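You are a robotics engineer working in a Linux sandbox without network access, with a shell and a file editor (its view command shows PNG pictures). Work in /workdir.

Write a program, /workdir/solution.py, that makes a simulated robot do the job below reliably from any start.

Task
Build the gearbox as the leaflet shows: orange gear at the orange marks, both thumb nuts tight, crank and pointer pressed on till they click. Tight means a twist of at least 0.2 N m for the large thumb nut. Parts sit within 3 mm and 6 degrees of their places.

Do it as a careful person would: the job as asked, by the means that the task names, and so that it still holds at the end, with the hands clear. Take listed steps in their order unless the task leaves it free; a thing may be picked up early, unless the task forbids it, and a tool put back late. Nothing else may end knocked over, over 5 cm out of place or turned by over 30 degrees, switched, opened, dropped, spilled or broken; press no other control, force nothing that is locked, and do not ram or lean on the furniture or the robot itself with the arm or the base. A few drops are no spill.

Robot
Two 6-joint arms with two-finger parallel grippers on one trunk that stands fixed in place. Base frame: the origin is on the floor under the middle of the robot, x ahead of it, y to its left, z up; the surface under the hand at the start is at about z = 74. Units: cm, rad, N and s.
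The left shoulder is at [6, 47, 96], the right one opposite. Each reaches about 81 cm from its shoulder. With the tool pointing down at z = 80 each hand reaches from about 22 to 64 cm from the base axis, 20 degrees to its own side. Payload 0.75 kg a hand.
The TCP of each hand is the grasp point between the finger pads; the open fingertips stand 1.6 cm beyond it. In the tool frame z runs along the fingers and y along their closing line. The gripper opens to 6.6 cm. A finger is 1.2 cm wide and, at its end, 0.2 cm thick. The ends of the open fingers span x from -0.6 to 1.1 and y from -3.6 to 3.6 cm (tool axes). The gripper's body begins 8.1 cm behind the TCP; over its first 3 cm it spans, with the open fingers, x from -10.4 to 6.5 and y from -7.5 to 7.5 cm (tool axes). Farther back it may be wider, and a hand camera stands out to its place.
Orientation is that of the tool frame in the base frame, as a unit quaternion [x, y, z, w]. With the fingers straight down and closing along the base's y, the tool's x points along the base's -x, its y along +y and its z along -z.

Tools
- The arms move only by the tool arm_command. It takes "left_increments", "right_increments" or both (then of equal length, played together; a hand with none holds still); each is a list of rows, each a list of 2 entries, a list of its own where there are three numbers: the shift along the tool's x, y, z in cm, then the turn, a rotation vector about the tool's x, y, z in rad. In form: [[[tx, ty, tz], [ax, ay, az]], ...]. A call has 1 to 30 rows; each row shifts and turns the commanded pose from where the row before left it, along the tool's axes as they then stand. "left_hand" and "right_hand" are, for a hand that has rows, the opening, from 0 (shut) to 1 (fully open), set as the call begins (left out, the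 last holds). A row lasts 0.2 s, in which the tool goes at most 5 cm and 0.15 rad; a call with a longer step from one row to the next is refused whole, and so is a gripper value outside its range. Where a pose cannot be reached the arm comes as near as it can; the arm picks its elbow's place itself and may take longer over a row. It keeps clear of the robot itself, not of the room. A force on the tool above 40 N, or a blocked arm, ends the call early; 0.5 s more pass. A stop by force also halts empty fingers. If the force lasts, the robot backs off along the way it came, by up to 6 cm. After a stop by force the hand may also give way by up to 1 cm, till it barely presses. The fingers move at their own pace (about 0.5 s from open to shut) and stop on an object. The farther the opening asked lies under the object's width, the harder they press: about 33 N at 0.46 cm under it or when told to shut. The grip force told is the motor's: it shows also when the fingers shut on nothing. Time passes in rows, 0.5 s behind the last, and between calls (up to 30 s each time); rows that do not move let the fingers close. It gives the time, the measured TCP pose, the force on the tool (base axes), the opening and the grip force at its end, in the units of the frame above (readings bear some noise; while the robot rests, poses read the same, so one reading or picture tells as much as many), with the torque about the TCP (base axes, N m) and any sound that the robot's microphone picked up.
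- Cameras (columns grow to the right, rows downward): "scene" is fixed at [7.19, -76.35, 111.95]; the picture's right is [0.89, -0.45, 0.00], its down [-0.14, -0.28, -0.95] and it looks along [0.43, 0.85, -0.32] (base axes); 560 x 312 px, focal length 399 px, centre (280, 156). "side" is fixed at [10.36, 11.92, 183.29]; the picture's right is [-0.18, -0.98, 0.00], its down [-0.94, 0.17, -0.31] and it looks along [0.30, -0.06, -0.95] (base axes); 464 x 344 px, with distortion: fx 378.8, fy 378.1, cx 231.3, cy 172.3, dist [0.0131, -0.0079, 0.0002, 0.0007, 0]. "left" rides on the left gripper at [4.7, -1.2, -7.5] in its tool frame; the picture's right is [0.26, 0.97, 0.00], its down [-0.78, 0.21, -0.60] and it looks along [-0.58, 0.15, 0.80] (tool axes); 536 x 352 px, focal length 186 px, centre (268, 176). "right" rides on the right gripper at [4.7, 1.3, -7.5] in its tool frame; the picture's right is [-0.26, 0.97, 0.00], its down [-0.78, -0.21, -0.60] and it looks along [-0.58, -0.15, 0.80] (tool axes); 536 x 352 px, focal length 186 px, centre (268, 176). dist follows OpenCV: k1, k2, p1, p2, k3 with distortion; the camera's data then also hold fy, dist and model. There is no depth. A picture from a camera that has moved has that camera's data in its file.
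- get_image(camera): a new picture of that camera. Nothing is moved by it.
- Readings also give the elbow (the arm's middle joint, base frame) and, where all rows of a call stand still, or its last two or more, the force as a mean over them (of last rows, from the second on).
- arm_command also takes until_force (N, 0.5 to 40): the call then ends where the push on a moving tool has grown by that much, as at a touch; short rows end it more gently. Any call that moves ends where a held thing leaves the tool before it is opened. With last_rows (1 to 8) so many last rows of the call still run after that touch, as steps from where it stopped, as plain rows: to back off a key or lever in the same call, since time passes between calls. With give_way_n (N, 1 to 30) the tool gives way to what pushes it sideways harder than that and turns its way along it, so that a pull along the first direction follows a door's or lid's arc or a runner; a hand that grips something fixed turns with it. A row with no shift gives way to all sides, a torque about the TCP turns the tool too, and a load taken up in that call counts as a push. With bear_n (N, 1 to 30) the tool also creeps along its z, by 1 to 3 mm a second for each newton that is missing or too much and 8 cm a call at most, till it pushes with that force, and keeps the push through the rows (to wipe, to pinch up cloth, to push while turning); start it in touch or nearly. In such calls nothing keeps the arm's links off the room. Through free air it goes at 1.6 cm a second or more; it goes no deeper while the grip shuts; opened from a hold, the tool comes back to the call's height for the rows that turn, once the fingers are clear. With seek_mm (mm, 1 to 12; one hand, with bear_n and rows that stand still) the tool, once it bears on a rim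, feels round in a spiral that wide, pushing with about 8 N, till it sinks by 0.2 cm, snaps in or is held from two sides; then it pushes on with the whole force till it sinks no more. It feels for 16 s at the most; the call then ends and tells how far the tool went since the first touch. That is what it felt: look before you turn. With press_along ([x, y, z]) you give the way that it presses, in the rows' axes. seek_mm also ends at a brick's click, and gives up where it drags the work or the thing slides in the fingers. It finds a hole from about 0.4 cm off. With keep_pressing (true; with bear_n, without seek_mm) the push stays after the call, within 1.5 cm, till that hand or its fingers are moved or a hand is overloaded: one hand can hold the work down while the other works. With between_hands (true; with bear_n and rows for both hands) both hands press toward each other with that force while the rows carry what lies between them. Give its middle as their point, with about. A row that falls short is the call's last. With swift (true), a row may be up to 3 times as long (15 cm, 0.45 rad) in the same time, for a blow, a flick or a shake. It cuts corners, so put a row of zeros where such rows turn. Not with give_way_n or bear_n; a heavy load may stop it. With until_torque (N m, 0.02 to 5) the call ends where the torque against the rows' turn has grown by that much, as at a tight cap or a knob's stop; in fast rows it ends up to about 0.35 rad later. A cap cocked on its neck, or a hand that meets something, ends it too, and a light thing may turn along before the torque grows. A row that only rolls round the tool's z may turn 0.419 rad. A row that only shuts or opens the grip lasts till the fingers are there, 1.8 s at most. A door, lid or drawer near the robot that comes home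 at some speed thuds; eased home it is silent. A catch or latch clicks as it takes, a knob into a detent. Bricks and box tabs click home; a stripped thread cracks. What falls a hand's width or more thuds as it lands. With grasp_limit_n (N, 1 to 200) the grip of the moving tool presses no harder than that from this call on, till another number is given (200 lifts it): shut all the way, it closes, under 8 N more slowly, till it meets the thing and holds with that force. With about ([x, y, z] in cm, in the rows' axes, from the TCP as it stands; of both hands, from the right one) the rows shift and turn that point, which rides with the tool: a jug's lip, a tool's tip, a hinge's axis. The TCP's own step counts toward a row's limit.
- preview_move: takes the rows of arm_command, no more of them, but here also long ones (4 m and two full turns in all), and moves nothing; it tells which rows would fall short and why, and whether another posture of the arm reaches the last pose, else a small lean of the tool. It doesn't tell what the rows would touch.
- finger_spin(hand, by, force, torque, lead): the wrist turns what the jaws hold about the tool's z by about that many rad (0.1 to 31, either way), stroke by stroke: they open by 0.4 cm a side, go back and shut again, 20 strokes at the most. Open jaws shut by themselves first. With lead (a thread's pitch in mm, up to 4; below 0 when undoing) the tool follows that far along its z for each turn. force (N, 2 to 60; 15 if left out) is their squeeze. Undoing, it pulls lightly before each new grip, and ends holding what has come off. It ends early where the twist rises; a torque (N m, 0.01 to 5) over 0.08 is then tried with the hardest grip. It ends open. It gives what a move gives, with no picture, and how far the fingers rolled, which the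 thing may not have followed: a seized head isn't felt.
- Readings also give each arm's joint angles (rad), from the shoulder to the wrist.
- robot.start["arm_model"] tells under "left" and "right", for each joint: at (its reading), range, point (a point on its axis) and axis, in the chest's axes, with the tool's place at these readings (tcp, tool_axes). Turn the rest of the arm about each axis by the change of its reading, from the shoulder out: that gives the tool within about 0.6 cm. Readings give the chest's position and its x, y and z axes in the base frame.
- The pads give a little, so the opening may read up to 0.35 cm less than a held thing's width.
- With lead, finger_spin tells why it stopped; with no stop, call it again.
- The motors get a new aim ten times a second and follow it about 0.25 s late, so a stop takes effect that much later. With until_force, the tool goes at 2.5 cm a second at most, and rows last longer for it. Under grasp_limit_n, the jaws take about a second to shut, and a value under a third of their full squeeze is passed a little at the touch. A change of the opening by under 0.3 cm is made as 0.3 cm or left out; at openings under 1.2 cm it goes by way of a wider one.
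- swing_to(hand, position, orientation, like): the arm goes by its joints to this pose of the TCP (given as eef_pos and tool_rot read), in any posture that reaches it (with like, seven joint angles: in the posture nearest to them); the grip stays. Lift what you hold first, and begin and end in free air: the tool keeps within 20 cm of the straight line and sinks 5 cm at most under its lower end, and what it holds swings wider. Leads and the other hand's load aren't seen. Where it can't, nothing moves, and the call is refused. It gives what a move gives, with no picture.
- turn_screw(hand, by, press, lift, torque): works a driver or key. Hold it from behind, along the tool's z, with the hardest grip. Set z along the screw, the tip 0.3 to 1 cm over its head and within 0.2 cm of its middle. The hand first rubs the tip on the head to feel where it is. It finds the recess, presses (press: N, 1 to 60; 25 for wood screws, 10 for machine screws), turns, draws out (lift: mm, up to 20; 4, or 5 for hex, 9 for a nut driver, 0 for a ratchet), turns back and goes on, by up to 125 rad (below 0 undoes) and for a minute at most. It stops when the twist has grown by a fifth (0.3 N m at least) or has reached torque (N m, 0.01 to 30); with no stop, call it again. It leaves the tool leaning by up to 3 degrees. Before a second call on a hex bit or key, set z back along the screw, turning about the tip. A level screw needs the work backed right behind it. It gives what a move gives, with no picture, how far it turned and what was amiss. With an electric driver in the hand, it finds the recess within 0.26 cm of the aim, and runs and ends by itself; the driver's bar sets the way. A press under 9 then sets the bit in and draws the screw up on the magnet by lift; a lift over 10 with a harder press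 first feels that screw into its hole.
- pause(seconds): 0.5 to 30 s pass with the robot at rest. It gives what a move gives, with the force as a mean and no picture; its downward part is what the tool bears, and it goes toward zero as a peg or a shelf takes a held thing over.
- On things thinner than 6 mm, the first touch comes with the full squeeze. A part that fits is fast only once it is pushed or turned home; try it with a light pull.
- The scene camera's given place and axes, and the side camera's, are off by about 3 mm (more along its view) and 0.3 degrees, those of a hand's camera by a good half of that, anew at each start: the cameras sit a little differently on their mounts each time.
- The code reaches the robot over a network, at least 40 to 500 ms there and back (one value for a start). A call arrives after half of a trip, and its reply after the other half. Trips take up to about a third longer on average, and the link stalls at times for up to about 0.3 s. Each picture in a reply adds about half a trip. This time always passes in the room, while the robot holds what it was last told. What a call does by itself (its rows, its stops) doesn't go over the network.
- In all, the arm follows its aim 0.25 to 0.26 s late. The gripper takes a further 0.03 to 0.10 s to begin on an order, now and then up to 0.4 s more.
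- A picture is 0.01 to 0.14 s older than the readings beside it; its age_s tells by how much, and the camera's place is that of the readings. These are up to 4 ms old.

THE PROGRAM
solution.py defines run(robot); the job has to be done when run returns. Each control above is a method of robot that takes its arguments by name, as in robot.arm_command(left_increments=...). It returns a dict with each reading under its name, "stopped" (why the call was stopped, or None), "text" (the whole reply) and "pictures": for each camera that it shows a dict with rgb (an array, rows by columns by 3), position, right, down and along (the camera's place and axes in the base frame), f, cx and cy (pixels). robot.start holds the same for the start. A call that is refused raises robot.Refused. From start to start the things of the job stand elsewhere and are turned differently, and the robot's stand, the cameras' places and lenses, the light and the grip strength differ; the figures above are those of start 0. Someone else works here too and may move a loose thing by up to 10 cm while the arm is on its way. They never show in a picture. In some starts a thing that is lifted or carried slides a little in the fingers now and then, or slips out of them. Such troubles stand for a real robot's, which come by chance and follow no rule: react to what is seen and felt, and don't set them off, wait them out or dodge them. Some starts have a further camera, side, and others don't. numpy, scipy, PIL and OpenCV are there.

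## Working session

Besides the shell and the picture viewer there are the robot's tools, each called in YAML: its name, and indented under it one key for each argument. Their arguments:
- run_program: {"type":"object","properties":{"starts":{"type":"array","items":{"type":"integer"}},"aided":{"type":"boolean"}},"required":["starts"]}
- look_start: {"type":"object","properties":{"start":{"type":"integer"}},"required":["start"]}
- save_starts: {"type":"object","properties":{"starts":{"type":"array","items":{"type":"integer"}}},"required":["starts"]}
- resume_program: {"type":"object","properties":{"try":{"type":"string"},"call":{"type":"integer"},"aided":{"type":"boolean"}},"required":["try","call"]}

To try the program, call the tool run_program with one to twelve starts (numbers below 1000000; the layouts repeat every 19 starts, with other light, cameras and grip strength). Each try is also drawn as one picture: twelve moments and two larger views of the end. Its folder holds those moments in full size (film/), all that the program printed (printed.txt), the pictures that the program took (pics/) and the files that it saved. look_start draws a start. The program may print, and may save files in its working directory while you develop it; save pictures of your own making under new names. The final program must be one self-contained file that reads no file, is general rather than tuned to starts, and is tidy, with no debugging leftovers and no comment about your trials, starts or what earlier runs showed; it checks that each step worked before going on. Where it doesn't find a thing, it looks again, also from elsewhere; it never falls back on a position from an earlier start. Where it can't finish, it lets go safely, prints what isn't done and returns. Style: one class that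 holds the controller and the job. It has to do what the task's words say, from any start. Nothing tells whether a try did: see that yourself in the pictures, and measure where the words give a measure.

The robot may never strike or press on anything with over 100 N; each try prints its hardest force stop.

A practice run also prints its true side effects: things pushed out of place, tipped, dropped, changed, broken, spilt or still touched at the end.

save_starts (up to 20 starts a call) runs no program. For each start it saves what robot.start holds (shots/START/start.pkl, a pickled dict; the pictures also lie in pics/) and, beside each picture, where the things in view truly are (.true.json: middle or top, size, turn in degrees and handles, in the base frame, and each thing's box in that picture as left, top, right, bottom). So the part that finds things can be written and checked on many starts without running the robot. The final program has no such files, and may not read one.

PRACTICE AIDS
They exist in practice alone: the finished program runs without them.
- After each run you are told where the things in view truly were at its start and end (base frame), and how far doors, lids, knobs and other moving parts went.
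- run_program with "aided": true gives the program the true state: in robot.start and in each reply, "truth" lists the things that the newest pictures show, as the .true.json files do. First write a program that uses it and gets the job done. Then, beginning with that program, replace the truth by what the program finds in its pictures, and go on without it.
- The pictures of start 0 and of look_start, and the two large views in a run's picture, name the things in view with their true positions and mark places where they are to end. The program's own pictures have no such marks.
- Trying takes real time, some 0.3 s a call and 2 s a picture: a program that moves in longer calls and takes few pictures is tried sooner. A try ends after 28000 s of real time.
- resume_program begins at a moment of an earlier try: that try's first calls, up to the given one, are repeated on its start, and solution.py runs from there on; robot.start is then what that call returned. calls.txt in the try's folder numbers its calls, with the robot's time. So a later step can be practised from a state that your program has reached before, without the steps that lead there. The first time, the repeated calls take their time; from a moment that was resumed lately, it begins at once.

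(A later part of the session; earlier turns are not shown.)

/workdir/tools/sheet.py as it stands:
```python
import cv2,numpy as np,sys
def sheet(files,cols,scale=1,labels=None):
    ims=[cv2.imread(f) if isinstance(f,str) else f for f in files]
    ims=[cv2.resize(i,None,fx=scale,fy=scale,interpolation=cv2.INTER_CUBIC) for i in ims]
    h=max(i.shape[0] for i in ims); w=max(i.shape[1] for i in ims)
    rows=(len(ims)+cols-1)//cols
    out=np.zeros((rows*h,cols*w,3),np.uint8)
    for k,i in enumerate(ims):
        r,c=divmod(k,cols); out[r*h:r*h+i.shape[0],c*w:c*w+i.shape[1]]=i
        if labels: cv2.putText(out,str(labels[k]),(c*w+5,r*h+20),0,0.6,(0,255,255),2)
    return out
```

run_program:
  starts: [0]
  aided: true

```text
start 0: the program ran to its end; ended at 93 s after 81 calls; force stops 0; side effects: none; picture: runs/003_start0/film.png
truly, at the start (base frame, cm): gearbox base middle [43.4, 4.3, 79.0], turned -82.0 degrees; orange gear shaft middle [53.8, 17.0, 78.6], turned -172.0 degrees; blue gear shaft middle [28.2, 33.2, 77.8], turned 149.0 degrees; yellow gear shaft middle [67.5, 39.3, 77.8], turned -1.0 degrees; green gear shaft middle [47.7, 30.5, 77.4], turned -33.0 degrees; red-sealed bearing middle [45.3, -13.8, 75.3], turned -94.0 degrees; red-sealed bearing middle [44.9, -18.8, 75.3], turned -94.0 degrees; red-sealed bearing middle [44.6, -23.7, 75.3], turned -94.0 degrees; red-sealed bearing middle [44.2, -28.7, 75.3], turned -94.0 degrees; red-sealed bearing middle [39.1, -13.3, 75.3], turned -94.0 degrees; red-sealed bearing middle [38.8, -18.3, 75.3], turned -94.0 degrees; red-sealed bearing middle [38.4, -23.3, 75.3], turned -94.0 degrees; red-sealed bearing middle [38.1, -28.3, 75.3], turned -94.0 degrees; bearing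 bridge middle [50.9, -24.2, 75.8], turned -94.0 degrees; pillar sleeve middle [24.8, 46.7, 76.5], turned 6.0 degrees; pillar sleeve middle [48.1, 36.1, 76.9], turned 104.0 degrees
truly, at the end (base frame, cm): gearbox base middle [43.4, 4.3, 79.0], turned -82.0 degrees; orange gear shaft middle [53.8, 17.0, 78.6], turned -172.0 degrees; blue gear shaft middle [28.2, 33.2, 77.8], turned 149.0 degrees; yellow gear shaft middle [67.5, 39.3, 77.8], turned -1.0 degrees; green gear shaft middle [47.7, 30.5, 77.4], turned -33.0 degrees; red-sealed bearing middle [45.3, -13.8, 75.3], turned -94.0 degrees; red-sealed bearing middle [44.9, -18.8, 75.3], turned -94.0 degrees; red-sealed bearing middle [44.6, -23.7, 75.3], turned -94.0 degrees; red-sealed bearing middle [44.2, -28.7, 75.3], turned -94.0 degrees; red-sealed bearing middle [39.1, -13.3, 75.3], turned -94.0 degrees; red-sealed bearing middle [38.8, -18.3, 75.3], turned -94.0 degrees; red-sealed bearing middle [38.4, -23.3, 75.3], turned -94.0 degrees; red-sealed bearing middle [38.1, -28.3, 75.3], turned -94.0 degrees; bearing bridge middle [50.9, -24.2, 75.8], turned -94.0 degrees; pillar sleeve middle [24.8, 46.7, 76.5], turned 6.0 degrees; pillar sleeve middle [48.1, 36.1, 76.9], turned 104.0 degrees
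34.82 -19.58  99.68] err [-0.18  0.32 -0.32] [-0.764  0.088  0.24 ] F [2.3, 2.2, -0.4] open 6.6
step1-1 t 69.2 p [ 34.86 -19.63  99.71] err [-0.14  0.37 -0.29] [-0.764  0.088  0.133] F [2.5, 3.0, 0.5] open 6.6
step21 t 70.3 p [ 34.86 -19.67  99.71] err [-0.14  0.33 -0.39] [-0.803  0.196  0.24 ] F [2.2, 0.9, -0.4] open 6.6
step21 t 71.5 p [ 34.86 -19.77  99.7 ] err [-0.14  0.23 -0.5 ] [-0.842  0.303  0.24 ] F [1.3, 2.0, -0.1] open 6.6
step21 t 72.6 p [ 34.79 -19.82  99.74] err [-0.21  0.18 -0.56] [-1.067  0.587  0.24 ] F [0.8, 0.2, -0.7] open 6.6
step21 t 73.8 p [ 34.8  -19.82  99.79] err [-0.2   0.18 -0.61] [-1.028  0.479  0.24 ] F [0.3, 1.9, -0.9] open 6.6
step21 t 75.0 p [ 34.74 -19.91  99.81] err [-0.26  0.09 -0.69] [-1.214  0.656  0.24 ] F [0.5, -0.3, -1.8] open 6.6
step21 t 76.1 p [ 34.74 -19.9   99.88] err [-0.26  0.1  -0.72] [-1.175  0.548  0.24 ] F [0.5, 1.3, -0.9] open 6.6
step21 t 77.3 p [ 34.7  -19.95  99.97] err [-0.3   0.05 -0.73] [-1.254  0.763  0.133] F [0.5, 0.4, -1.2] open 6.6
step21 t 78.5 p [ 34.73 -19.94 100.07] err [-0.27  0.06 -0.73] [-1.215  0.656  0.133] F [-0.2, 0.4, -1.5] open 6.6
step21 t 79.6 p [ 34.76 -19.93 100.2 ] err [-0.24  0.07 -0.7 ] [-1.175  0.548  0.133] F [0.1, -0.5, -2.6] open 6.6
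step21 t 80.8 p [ 34.76 -19.93 100.32] err [-0.24  0.07 -0.68] [-1.215  0.656  0.133] F [-0.2, 0.1, -1.6] open 6.6
step2-1 t 81.9 p [ 34.78 -19.93 100.35] err [-0.22  0.07 -0.55] [-1.175  0.548  0.133] F [-0.6, -1.0, -2.1] open 6.6
step2-1 t 83.1 p [ 34.79 -19.9  100.36] err [-0.21  0.1  -0.44] [-1.028  0.48   0.133] F [1.1, 1.2, -0.3] open 6.6
step2-1 t 84.2 p [ 34.83 -19.87 100.37] err [-0.17  0.13 -0.33] [-0.989  0.372  0.133] F [0.9, 1.5, -0.3] open 6.6
step2-1 t 85.4 p [ 34.89 -19.87 100.4 ] err [-0.11  0.13 -0.2 ] [-0.803  0.196  0.24 ] F [0.1, 2.5, -0.2] open 6.6
step2-1 t 86.6 p [ 34.97 -19.79 100.41] err [-0.03  0.21 -0.09] [-0.617  0.019  0.24 ] F [1.6, 2.4, 0.3] open 6.6
step2-1 t 87.7 p [ 35.   -19.77 100.38] err [ 0.    0.23 -0.02] [-0.578 -0.088  0.24 ] F [1.3, 1.8, 0.5] open 6.6
step2-1 t 88.9 p [ 34.94 -19.83 100.13] err [-0.06  0.17 -0.17] [-0.617  0.019  0.24 ] F [1.9, 1.9, 1.1] open 6.6
step2-1 t 90.1 p [ 34.94 -19.84 100.13] err [-0.06  0.16 -0.07] [-0.617  0.019  0.24 ] F [0.3, 1.0, 0.9] open 6.6
step2-1 t 91.2 p [ 34.97 -19.81 100.1 ] err [-0.03  0.19  0.  ] [-0.578 -0.088  0.24 ] F [2.0, 1.7, 0.7] open 6.6
step2-1 t 92.4 p [ 34.98 -19.82  99.99] err [-0.02  0.18 -0.01] [-0.538 -0.196  0.24 ] F [1.5, 2.0, 0.6] open 6.6
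```

```bash
cd /workdir; head -55 runs/003_start0/printed.txt | cut -c1-150; ls runs/003_start0/pics; python3 - <<'E'
import sys,glob; sys.path.insert(0,'tools')
from sheet import *
fs=sorted(glob.glob('runs/003_start0/pics/0[0-9][0-9]_right.png'))[1:]
cv2.imwrite('view/a.png',sheet([cv2.imread(f)[::-1,::-1].copy() for f in fs],2,1.8))
E
```

```text
 t 2.3 p [ 29.82  35.01 104.85] err [-0.18  0.01 -0.15] [-0.737 -0.219  0.303] F [2.1, -1.4, 1.3] open 6.6
 t 4.6 p [ 51.95  -8.39 102.8 ] err [-0.05 -0.39 -0.2 ] [-0.908  0.46  -0.265] F [-2.5, -3.0, -0.3] open 6.6
 t 6.4 p [54.59 -5.88 96.8 ] err [-0.41  0.12 -0.2 ] [-0.994  0.552  0.203] F [-3.5, -2.7, 0.8] open 6.6
 t 8.1 p [54.82 -5.75 90.51] err [-0.18  0.25  0.51] [-0.358 -0.115  0.177] F [1.1, 0.5, 2.3] open 6.6
 t 10.3 p [ 55.24   2.02 102.85] err [ 0.24  0.02 -0.15] [-0.555  0.251 -0.577] F [2.0, 1.1, 0.7] open 6.6
 t 12.2 p [52.33  1.89 93.34] err [ 0.33 -0.11 -1.66] [-1.545  0.772 -0.306] F [4.1, 5.0, 0.1] open 6.6
 t 13.9 p [51.82  2.18 87.81] err [-0.18  0.18 -0.19] [-0.616 -0.013 -0.029] F [-2.0, -2.9, -0.6] open 6.6
zero t 18.6 p [ 35.21 -19.86  99.74] err [ 0.21  0.14 -0.26] [-0.685 -0.128  0.133] F [2.5, 2.6, 0.6] open 6.6
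zero t 19.6 p [ 35.21 -19.88  99.74] err [ 0.21  0.12 -0.26] [-0.685 -0.128  0.133] F [1.4, 2.5, 0.6] open 6.6
zero t 20.5 p [ 35.2  -19.89  99.74] err [ 0.2   0.11 -0.26] [-0.685 -0.128  0.133] F [2.1, 2.6, 1.3] open 6.6
zero t 21.5 p [ 35.19 -19.9   99.74] err [ 0.19  0.1  -0.26] [-0.685 -0.128  0.133] F [1.7, 2.4, 0.3] open 6.6
zero t 22.4 p [ 35.2  -19.93  99.76] err [ 0.2   0.07 -0.24] [-0.725 -0.02   0.133] F [2.0, 1.3, -0.8] open 6.6
step01 t 23.6 p [ 35.19 -19.94  99.76] err [ 0.09  0.06 -0.24] [-0.725 -0.02   0.133] F [2.7, 2.4, 0.0] open 6.6
step01 t 24.7 p [ 35.18 -19.96  99.76] err [-0.02  0.04 -0.24] [-0.832 -0.059  0.24 ] F [1.7, 0.5, 0.0] open 6.6
step01 t 25.9 p [ 35.17 -19.98  99.77] err [-0.13  0.02 -0.23] [-0.725 -0.02   0.133] F [0.5, 0.7, -1.2] open 6.6
step01 t 27.1 p [ 35.16 -19.98  99.77] err [-0.24  0.02 -0.23] [-0.871  0.049  0.24 ] F [-1.2, 0.0, -1.1] open 6.6
step01 t 28.2 p [ 35.21 -20.01  99.8 ] err [-0.29 -0.01 -0.2 ] [-0.803  0.196  0.24 ] F [-2.4, -1.1, -1.3] open 6.6
step01 t 29.4 p [ 35.32 -19.99  99.93] err [-0.28  0.01 -0.07] [-0.578 -0.088  0.24 ] F [-2.5, -1.8, -1.7] open 6.6
step01 t 30.6 p [ 35.43 -19.93 100.05] err [-0.27  0.07  0.05] [-0.538 -0.196  0.24 ] F [-2.7, -1.8, -1.5] open 6.6
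step01 t 31.7 p [ 35.5  -19.97 100.07] err [-0.3   0.03  0.07] [-0.539 -0.196  0.133] F [-3.6, -1.8, -0.4] open 6.6
step01 t 32.9 p [ 35.58 -19.93 100.02] err [-0.32  0.07  0.02] [-0.578 -0.088  0.133] F [-3.1, -2.3, -1.2] open 6.6
step01 t 34.0 p [ 35.7  -19.92 100.03] err [-0.3   0.08  0.03] [-0.539 -0.196  0.133] F [-2.5, -2.4, -1.2] open 6.6
step0-1 t 35.2 p [ 35.72 -19.92 100.04] err [-0.18  0.08  0.04] [-0.539 -0.196  0.133] F [-0.7, 0.0, -0.3] open 6.6
step0-1 t 36.3 p [ 35.73 -19.92 100.04] err [-0.07  0.08  0.04] [-0.539 -0.196  0.133] F [-1.0, -0.3, 0.0] open 6.6
step0-1 t 37.5 p [ 35.73 -19.92 100.05] err [0.03 0.08 0.05] [-0.539 -0.196  0.133] F [-0.3, -0.6, 0.5] open 6.6
step0-1 t 38.6 p [ 35.73 -19.92 100.04] err [0.13 0.08 0.04] [-0.539 -0.196  0.133] F [0.7, 0.6, -0.3] open 6.6
step0-1 t 40.0 p [ 35.72 -19.93 100.04] err [0.22 0.07 0.04] [-0.539 -0.196  0.133] F [2.0, 1.0, 0.2] open 6.6
step0-1 t 41.1 p [ 35.7  -19.99  99.9 ] err [ 0.3   0.01 -0.1 ] [-0.617  0.019  0.133] F [1.9, 2.0, 1.1] open 6.6
step0-1 t 42.2 p [ 35.59 -20.06  99.73] err [ 0.29 -0.06 -0.27] [-0.764  0.088  0.133] F [3.2, 1.5, 1.3] open 6.6
step0-1 t 43.4 p [ 35.56 -20.05  99.73] err [ 0.36 -0.05 -0.27] [-0.803  0.196 -0.014] F [2.6, 2.8, 0.7] open 6.6
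step0-1 t 44.6 p [ 35.45 -20.11  99.72] err [ 0.35 -0.11 -0.28] [-0.803  0.196  0.133] F [1.7, 1.6, 1.2] open 6.6
step0-1 t 45.7 p [ 35.38 -20.1   99.67] err [ 0.38 -0.1  -0.33] [-0.803  0.196 -0.014] F [2.4, 2.9, 0.4] open 6.6
step11 t 46.9 p [ 35.29 -20.05  99.69] err [ 0.29 -0.15 -0.31] [-0.764  0.088  0.133] F [2.4, 2.0, 0.6] open 6.6
step11 t 48.0 p [ 35.24 -20.    99.7 ] err [ 0.24 -0.2  -0.3 ] [-0.764  0.088  0.133] F [2.0, 1.4, 0.9] open 6.6
step11 t 49.2 p [ 35.17 -19.91  99.7 ] err [ 0.17 -0.21 -0.3 ] [-0.764  0.088  0.133] F [0.3, 1.6, -0.2] open 6.6
step11 t 50.3 p [ 35.1  -19.88  99.71] err [ 0.1  -0.28 -0.29] [-0.764  0.088  0.133] F [-0.3, -1.0, -1.1] open 6.6
step11 t 51.5 p [ 35.05 -19.79  99.71] err [ 0.05 -0.29 -0.29] [-0.764  0.088  0.133] F [-0.4, -0.1, 0.0] open 6.6
step11 t 52.6 p [ 34.98 -19.71  99.76] err [-0.02 -0.31 -0.24] [-0.764  0.088  0.133] F [-0.4, -1.3, -0.9] open 6.6
step11 t 53.8 p [ 34.94 -19.56  99.87] err [-0.06 -0.26 -0.13] [-0.617  0.019  0.133] F [-1.4, -2.1, -1.2] open 6.6
step11 t 55.0 p [ 34.96 -19.52  99.92] err [-0.04 -0.32 -0.08] [-0.577 -0.088 -0.014] F [-1.7, -2.6, -2.5] open 6.6
step11 t 56.1 p [ 34.97 -19.48  99.94] err [-0.03 -0.38 -0.06] [-0.577 -0.088 -0.014] F [-1.9, -2.9, -0.8] open 6.6
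step11 t 57.3 p [ 34.96 -19.31 100.  ] err [-0.04 -0.31  0.  ] [-0.538 -0.196 -0.014] F [-1.4, -2.5, -0.6] open 6.6
step1-1 t 58.5 p [ 34.97 -19.3  100.01] err [-0.03 -0.2   0.01] [-0.538 -0.196 -0.014] F [-1.9, -3.1, -0.6] open 6.6
step1-1 t 59.7 p [ 34.97 -19.28 100.02] err [-0.03 -0.08  0.02] [-0.539 -0.196  0.133] F [-0.5, -2.0, -0.5] open 6.6
step1-1 t 60.8 p [ 34.98 -19.28 100.03] err [-0.02  0.02  0.03] [-0.539 -0.196  0.133] F [-0.9, -0.5, 0.0] open 6.6
step1-1 t 62.0 p [ 34.98 -19.28 100.03] err [-0.02  0.12  0.03] [-0.538 -0.196 -0.014] F [0.3, 1.0, 0.8] open 6.6
step1-1 t 63.3 p [ 34.98 -19.29 100.02] err [-0.02  0.21  0.02] [-0.538 -0.196 -0.014] F [1.2, 1.9, -0.1] open 6.6
step1-1 t 64.5 p [ 34.95 -19.33  99.97] err [-0.05  0.27 -0.03] [-0.578 -0.088  0.133] F [0.9, 2.4, 0.6] open 6.6
step1-1 t 65.6 p [ 34.99 -19.4   99.93] err [-0.01  0.3  -0.07] [-0.578 -0.088  0.133] F [1.3, 2.4, 1.2] open 6.6
step1-1 t 66.8 p [ 34.93 -19.47  99.8 ] err [-0.07  0.33 -0.2 ] [-0.656  0.127  0.133] F [1.9, 3.5, 1.3] open 6.6
step1-1 t 67.9 p [ 34.82 -19.58  99.68] err [-0.18  0.32 -0.32] [-0.764  0.088  0.24 ] F [2.3, 2.2, -0.4] open 6.6
step1-1 t 69.2 p [ 34.86 -19.63  99.71] err [-0.14  0.37 -0.29] [-0.764  0.088  0.133] F [2.5, 3.0, 0.5] open 6.6
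step21 t 70.3 p [ 34.86 -19.67  99.71] err [-0.14  0.33 -0.39] [-0.803  0.196  0.24 ] F [2.2, 0.9, -0.4] open 6.6
step21 t 71.5 p [ 34.86 -19.77  99.7 ] err [-0.14  0.23 -0.5 ] [-0.842  0.303  0.24 ] F [1.3, 2.0, -0.1] open 6.6
step21 t 72.6 p [ 34.79 -19.82  99.74] err [-0.21  0.18 -0.56] [-1.067  0.587  0.24 ] F [0.8, 0.2, -0.7] open 6.6
000_left.json
000_left.png
000_right.json
000_right.png
000_scene.json
000_scene.png
000_side.json
000_side.png
003_right.json
003_right.png
006_right.json
006_right.png
008_right.json
008_right.png
010_right.json
010_right.png
013_right.json
013_right.png
015_right.json
015_right.png
016_scene.json
016_scene.png
017_side.json
017_side.png
```

View /workdir/view/a.png

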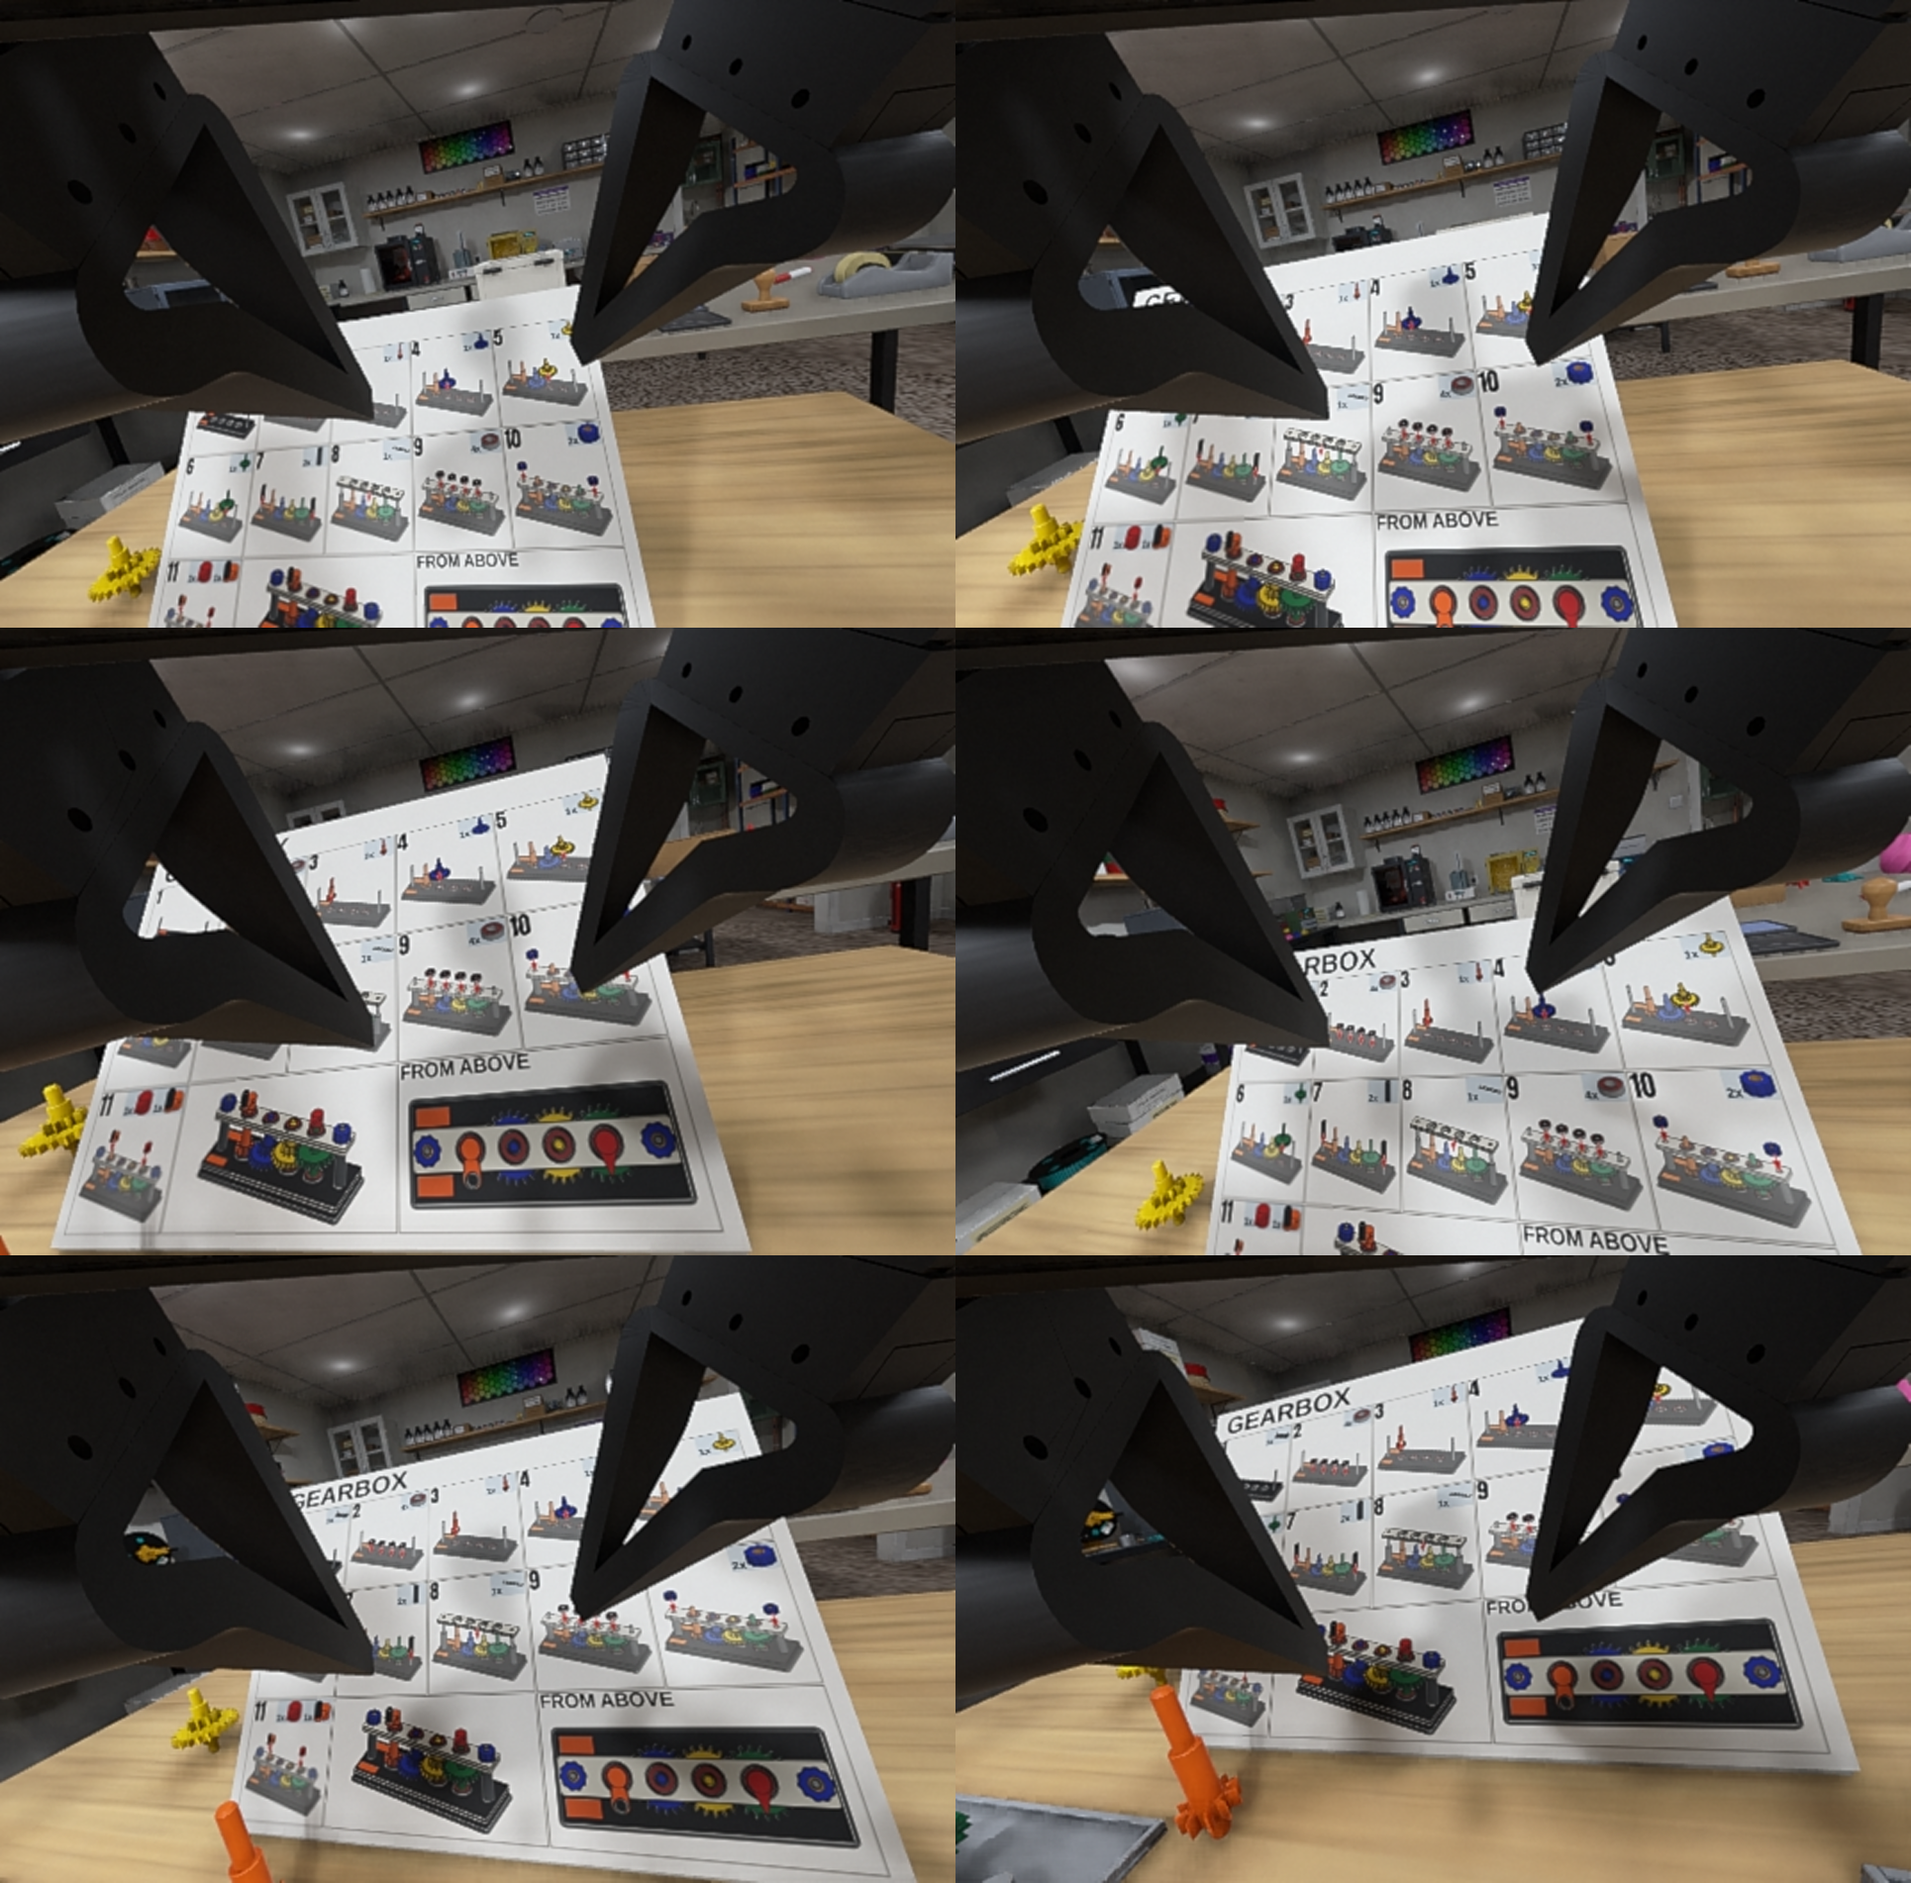

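```bash
cd /workdir; python3 - <<'E'
import sys,glob,pickle; sys.path.insert(0,'tools')
from sheet import *
cv2.imwrite('view/a.png',sheet([f'shots/{s}/pics/000_left.png' for s in range(1,19)]+[f'shots/{s}/pics/000_right.png' for s in (1,2)],4,0.9,list(range(1,19))+['r1','r2']))
for s in range(19):
    st=pickle.load(open(f'shots/{s}/start.pkl','rb'))
    from scipy.spatial.transform import Rotation as Rot
    o=[]
    for h in('left','right'):
        P=st['pictures'][h]; R=Rot.from_quat(st[h+'_tool_rot']).as_matrix()
        o.append((h[0],P['f'],P['rgb'].shape[:2],np.round(R.T@(P['position']-st[h+'_eef_pos']),2).tolist(),np.round(R.T@P['along'],2).tolist(),np.round(R.T@P['right'],2).tolist(),P.get('dist')))
    print(s,st['arm_model']['left']['point'][1],*o)
E
```

```text
0 [6.0, 47.0, 0.0] ('l', 185.8, (352, 536), [4.68, -1.19, -7.41], [-0.58, 0.15, 0.8], [0.26, 0.97, 0.0], None) ('r', 185.8, (352, 536), [4.73, 1.3, -7.59], [-0.58, -0.15, 0.8], [-0.26, 0.97, 0.0], None)
1 [6.0, 47.0, 0.0] ('l', 185.8, (352, 536), [4.75, -1.15, -7.45], [-0.58, 0.15, 0.8], [0.26, 0.97, 0.0], None) ('r', 185.8, (352, 536), [4.71, 1.33, -7.6], [-0.58, -0.15, 0.8], [-0.26, 0.97, 0.0], None)
2 [6.0, 47.0, 0.0] ('l', 185.8, (352, 536), [4.67, -1.21, -7.47], [-0.58, 0.15, 0.8], [0.26, 0.97, -0.0], None) ('r', 185.8, (352, 536), [4.67, 1.27, -7.59], [-0.58, -0.15, 0.8], [-0.26, 0.97, -0.0], None)
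3 [6.0, 47.0, 0.0] ('l', 185.8, (352, 536), [4.7, -1.2, -7.49], [-0.58, 0.15, 0.8], [0.26, 0.97, -0.0], None) ('r', 185.8, (352, 536), [4.73, 1.3, -7.59], [-0.58, -0.15, 0.8], [-0.26, 0.97, -0.0], None)
4 [6.0, 47.0, 0.0] ('l', 185.8, (352, 536), [4.9, -1.3, -7.38], [-0.58, 0.15, 0.8], [0.26, 0.97, 0.0], None) ('r', 185.8, (352, 536), [4.73, 1.24, -7.6], [-0.58, -0.15, 0.8], [-0.26, 0.97, 0.0], None)
5 [6.0, 47.0, 0.0] ('l', 185.8, (352, 536), [4.65, -1.2, -7.41], [-0.58, 0.15, 0.8], [0.26, 0.97, 0.0], None) ('r', 185.8, (352, 536), [4.68, 1.27, -7.6], [-0.58, -0.15, 0.8], [-0.26, 0.97, 0.0], None)
6 [6.0, 47.0, 0.0] ('l', 185.8, (352, 536), [4.77, -1.31, -7.43], [-0.58, 0.15, 0.8], [0.26, 0.97, 0.0], None) ('r', 185.8, (352, 536), [4.76, 1.22, -7.6], [-0.58, -0.15, 0.8], [-0.26, 0.97, 0.0], None)
7 [6.0, 47.0, 0.0] ('l', 185.8, (352, 536), [4.63, -1.28, -7.46], [-0.58, 0.15, 0.8], [0.26, 0.97, 0.0], None) ('r', 185.8, (352, 536), [4.66, 1.24, -7.61], [-0.58, -0.15, 0.8], [-0.26, 0.97, 0.0], None)
8 [6.0, 47.0, 0.0] ('l', 185.8, (352, 536), [4.72, -1.34, -7.43], [-0.58, 0.15, 0.8], [0.26, 0.97, -0.0], None) ('r', 185.8, (352, 536), [4.75, 1.19, -7.59], [-0.58, -0.15, 0.8], [-0.26, 0.97, 0.0], None)
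9 [6.0, 47.0, 0.0] ('l', 185.8, (352, 536), [4.81, -1.22, -7.41], [-0.58, 0.15, 0.8], [0.26, 0.97, -0.0], None) ('r', 185.8, (352, 536), [4.76, 1.28, -7.64], [-0.58, -0.15, 0.8], [-0.26, 0.97, -0.0], None)
10 [6.0, 47.0, 0.0] ('l', 185.8, (352, 536), [4.72, -1.16, -7.42], [-0.58, 0.15, 0.8], [0.26, 0.97, 0.0], None) ('r', 185.8, (352, 536), [4.73, 1.33, -7.62], [-0.58, -0.15, 0.8], [-0.26, 0.97, 0.0], None)
11 [6.0, 47.0, 0.0] ('l', 185.8, (352, 536), [4.79, -1.27, -7.45], [-0.58, 0.15, 0.8], [0.26, 0.97, 0.0], None) ('r', 185.8, (352, 536), [4.77, 1.28, -7.61], [-0.58, -0.15, 0.8], [-0.26, 0.97, 0.0], None)
12 [6.0, 47.0, 0.0] ('l', 185.8, (352, 536), [4.72, -1.29, -7.49], [-0.58, 0.15, 0.8], [0.25, 0.97, -0.0], None) ('r', 185.8, (352, 536), [4.76, 1.22, -7.61], [-0.58, -0.15, 0.8], [-0.26, 0.97, -0.0], None)
13 [6.0, 47.0, 0.0] ('l', 185.8, (352, 536), [4.78, -1.28, -7.44], [-0.58, 0.15, 0.8], [0.26, 0.97, 0.0], None) ('r', 185.8, (352, 536), [4.77, 1.27, -7.62], [-0.58, -0.15, 0.8], [-0.26, 0.97, 0.0], None)
14 [6.0, 47.0, 0.0] ('l', 185.8, (352, 536), [4.71, -1.3, -7.49], [-0.58, 0.15, 0.8], [0.26, 0.97, 0.0], None) ('r', 185.8, (352, 536), [4.7, 1.2, -7.57], [-0.58, -0.15, 0.8], [-0.26, 0.97, 0.0], None)
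15 [6.0, 47.0, 0.0] ('l', 185.8, (352, 536), [4.82, -1.28, -7.42], [-0.58, 0.15, 0.8], [0.26, 0.97, -0.0], None) ('r', 185.8, (352, 536), [4.8, 1.26, -7.59], [-0.58, -0.15, 0.8], [-0.26, 0.97, 0.0], None)
16 [6.0, 47.0, 0.0] ('l', 185.8, (352, 536), [4.8, -1.26, -7.39], [-0.58, 0.15, 0.8], [0.26, 0.97, 0.0], None) ('r', 185.8, (352, 536), [4.79, 1.28, -7.58], [-0.58, -0.15, 0.8], [-0.26, 0.97, 0.0], None)
17 [6.0, 47.0, 0.0] ('l', 185.8, (352, 536), [4.78, -1.21, -7.41], [-0.58, 0.15, 0.8], [0.26, 0.97, -0.0], None) ('r', 185.8, (352, 536), [4.76, 1.29, -7.63], [-0.58, -0.15, 0.8], [-0.26, 0.97, 0.0], None)
18 [6.0, 47.0, 0.0] ('l', 185.8, (352, 536), [4.61, -1.3, -7.42], [-0.58, 0.15, 0.8], [0.26, 0.97, -0.0], None) ('r', 185.8, (352, 536), [4.7, 1.21, -7.61], [-0.58, -0.15, 0.8], [-0.26, 0.97, 0.0], None)
```

View /workdir/view/a.png

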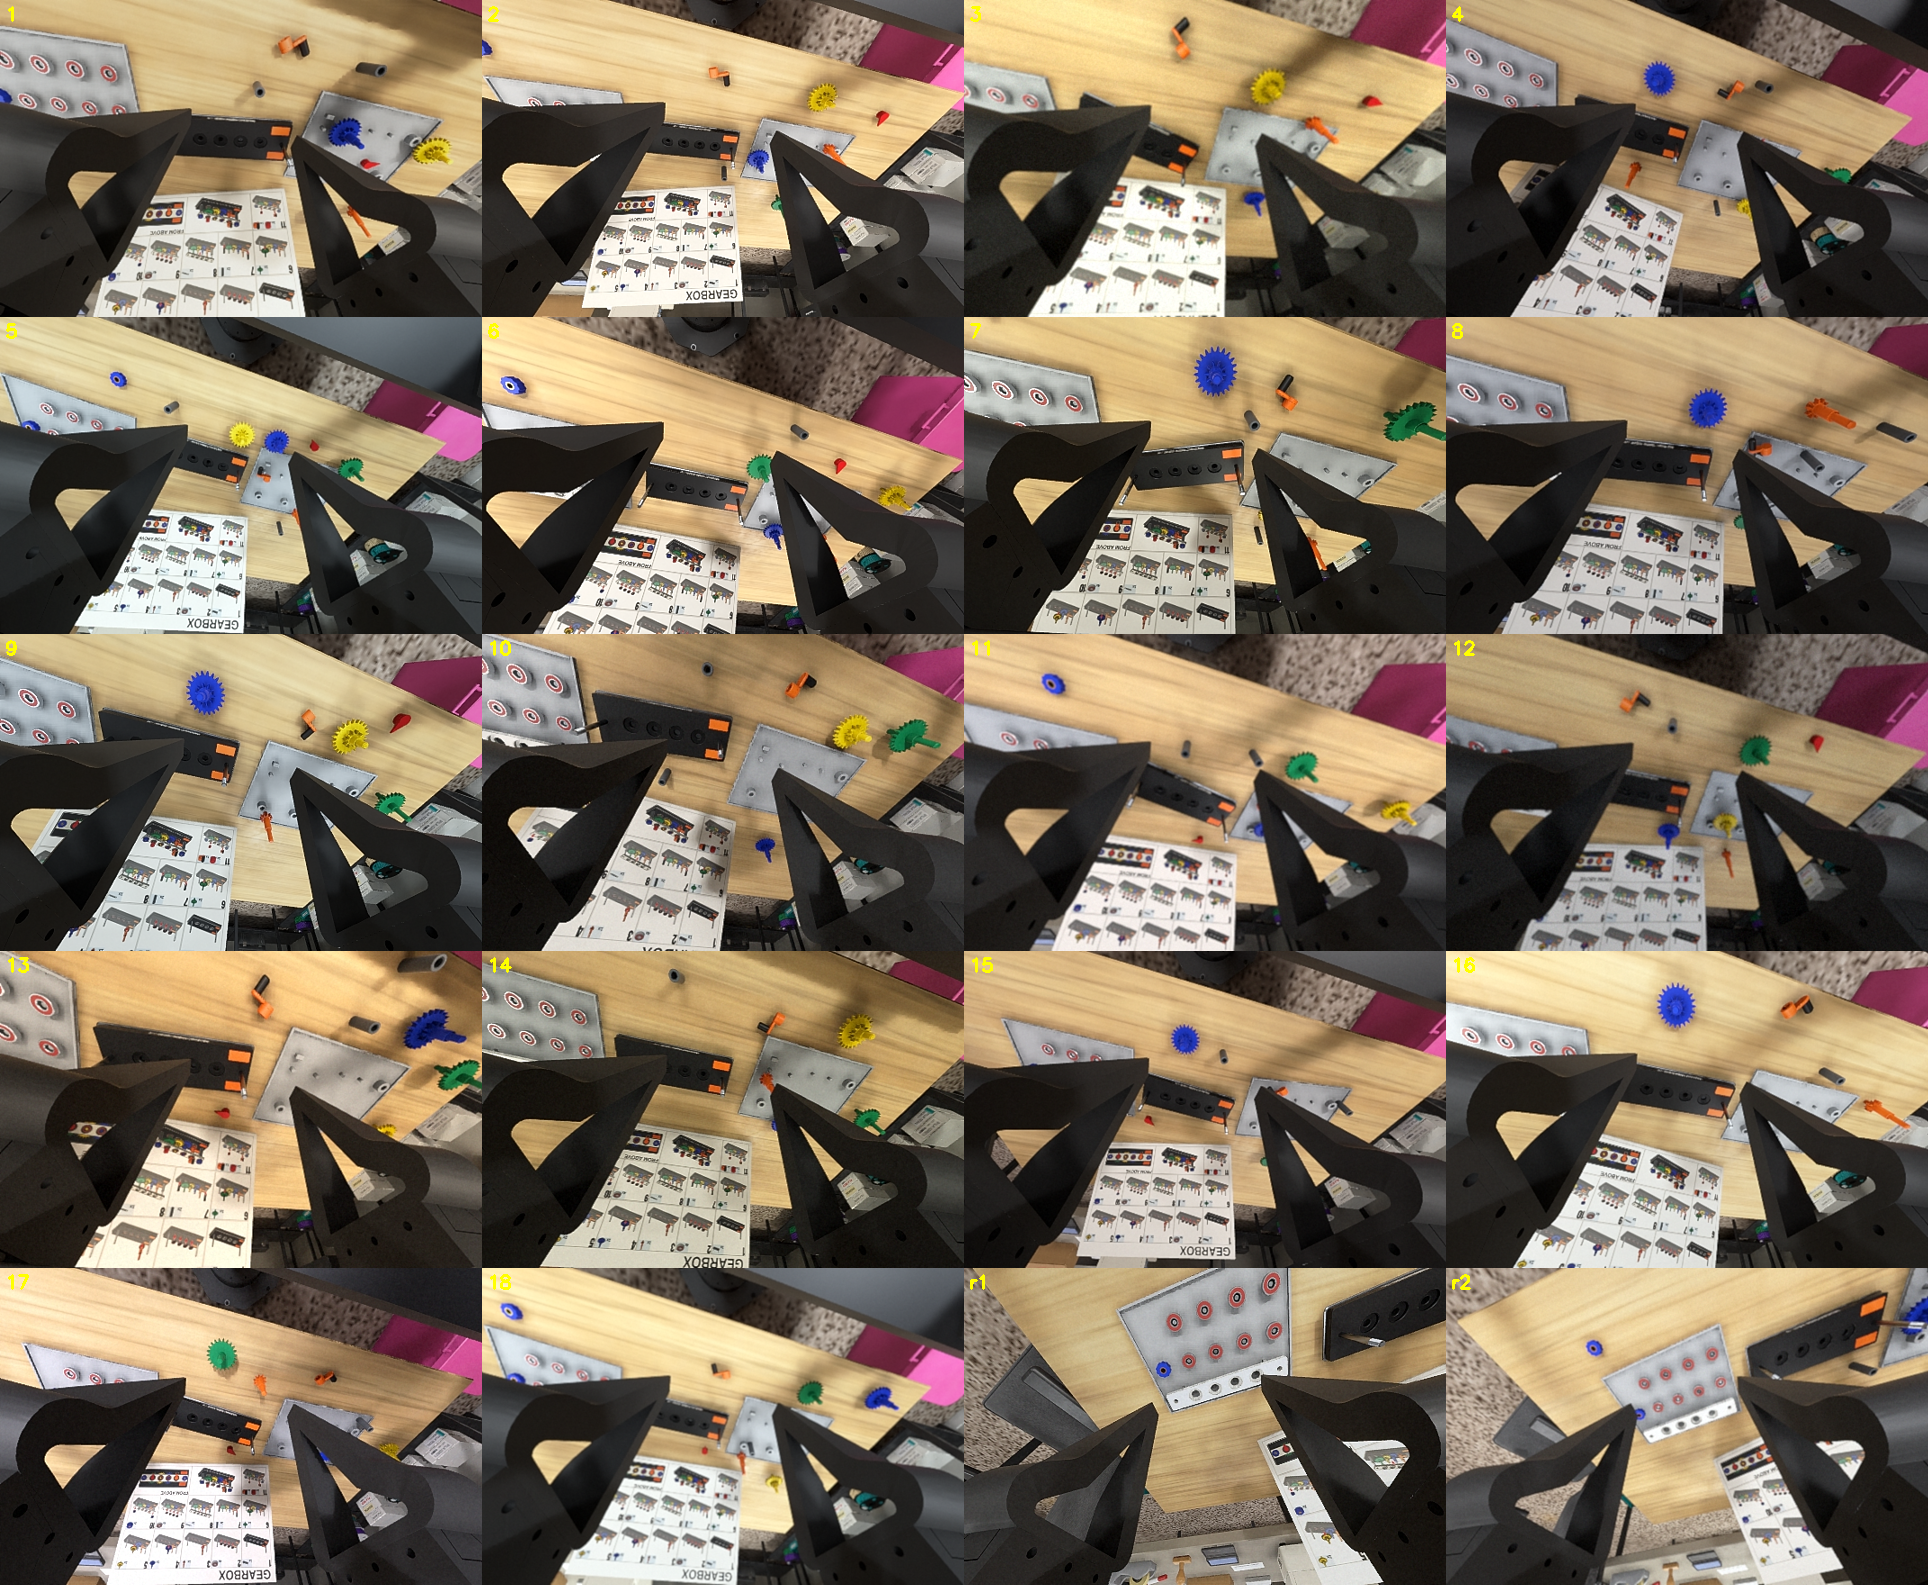

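```bash
cd /workdir; cat shots/*/pics/*.true.json | grep -o '"name": "[^"]*"' | sort | uniq -c; python3 - <<'E'
import pickle,numpy as np,cv2
for s in (7,9):
    st=pickle.load(open(f'shots/{s}/start.pkl','rb'))
    P=st['pictures']['side']; im=cv2.cvtColor(P['rgb'],cv2.COLOR_RGB2BGR)
    # top-down rectified view
    xs=np.arange(85,15,-.1); ys=np.arange(75,-55,-.1); Y,X=np.meshgrid(ys,xs)
    d=np.stack([X,Y,np.full_like(X,75)],-1)-P['position']
    u=P['cx']+P['f']*(d@P['right'])/(d@P['along']); v=P['cy']+P['f']*(d@P['down'])/(d@P['along'])
    o=cv2.remap(im,u.astype('f'),v.astype('f'),cv2.INTER_CUBIC)
    for x in range(20,85,10): cv2.putText(o,str(x),(0,int((85-x)*10)),0,.5,(0,255,255))
    for y in range(-50,75,10): cv2.putText(o,str(y),(int((75-y)*10),15),0,.5,(0,255,255))
    cv2.imwrite(f'view/top{s}.png',o)
cv2.imwrite('view/a.png',np.vstack([cv2.imread(f'view/top{s}.png') for s in (7,9)]))
E
```

```text
     76 "name": "bearing bridge"
     76 "name": "blue gear shaft"
     76 "name": "gearbox base"
     76 "name": "green gear shaft"
     76 "name": "orange gear shaft"
    152 "name": "pillar sleeve"
    608 "name": "red-sealed bearing"
     76 "name": "yellow gear shaft"
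```

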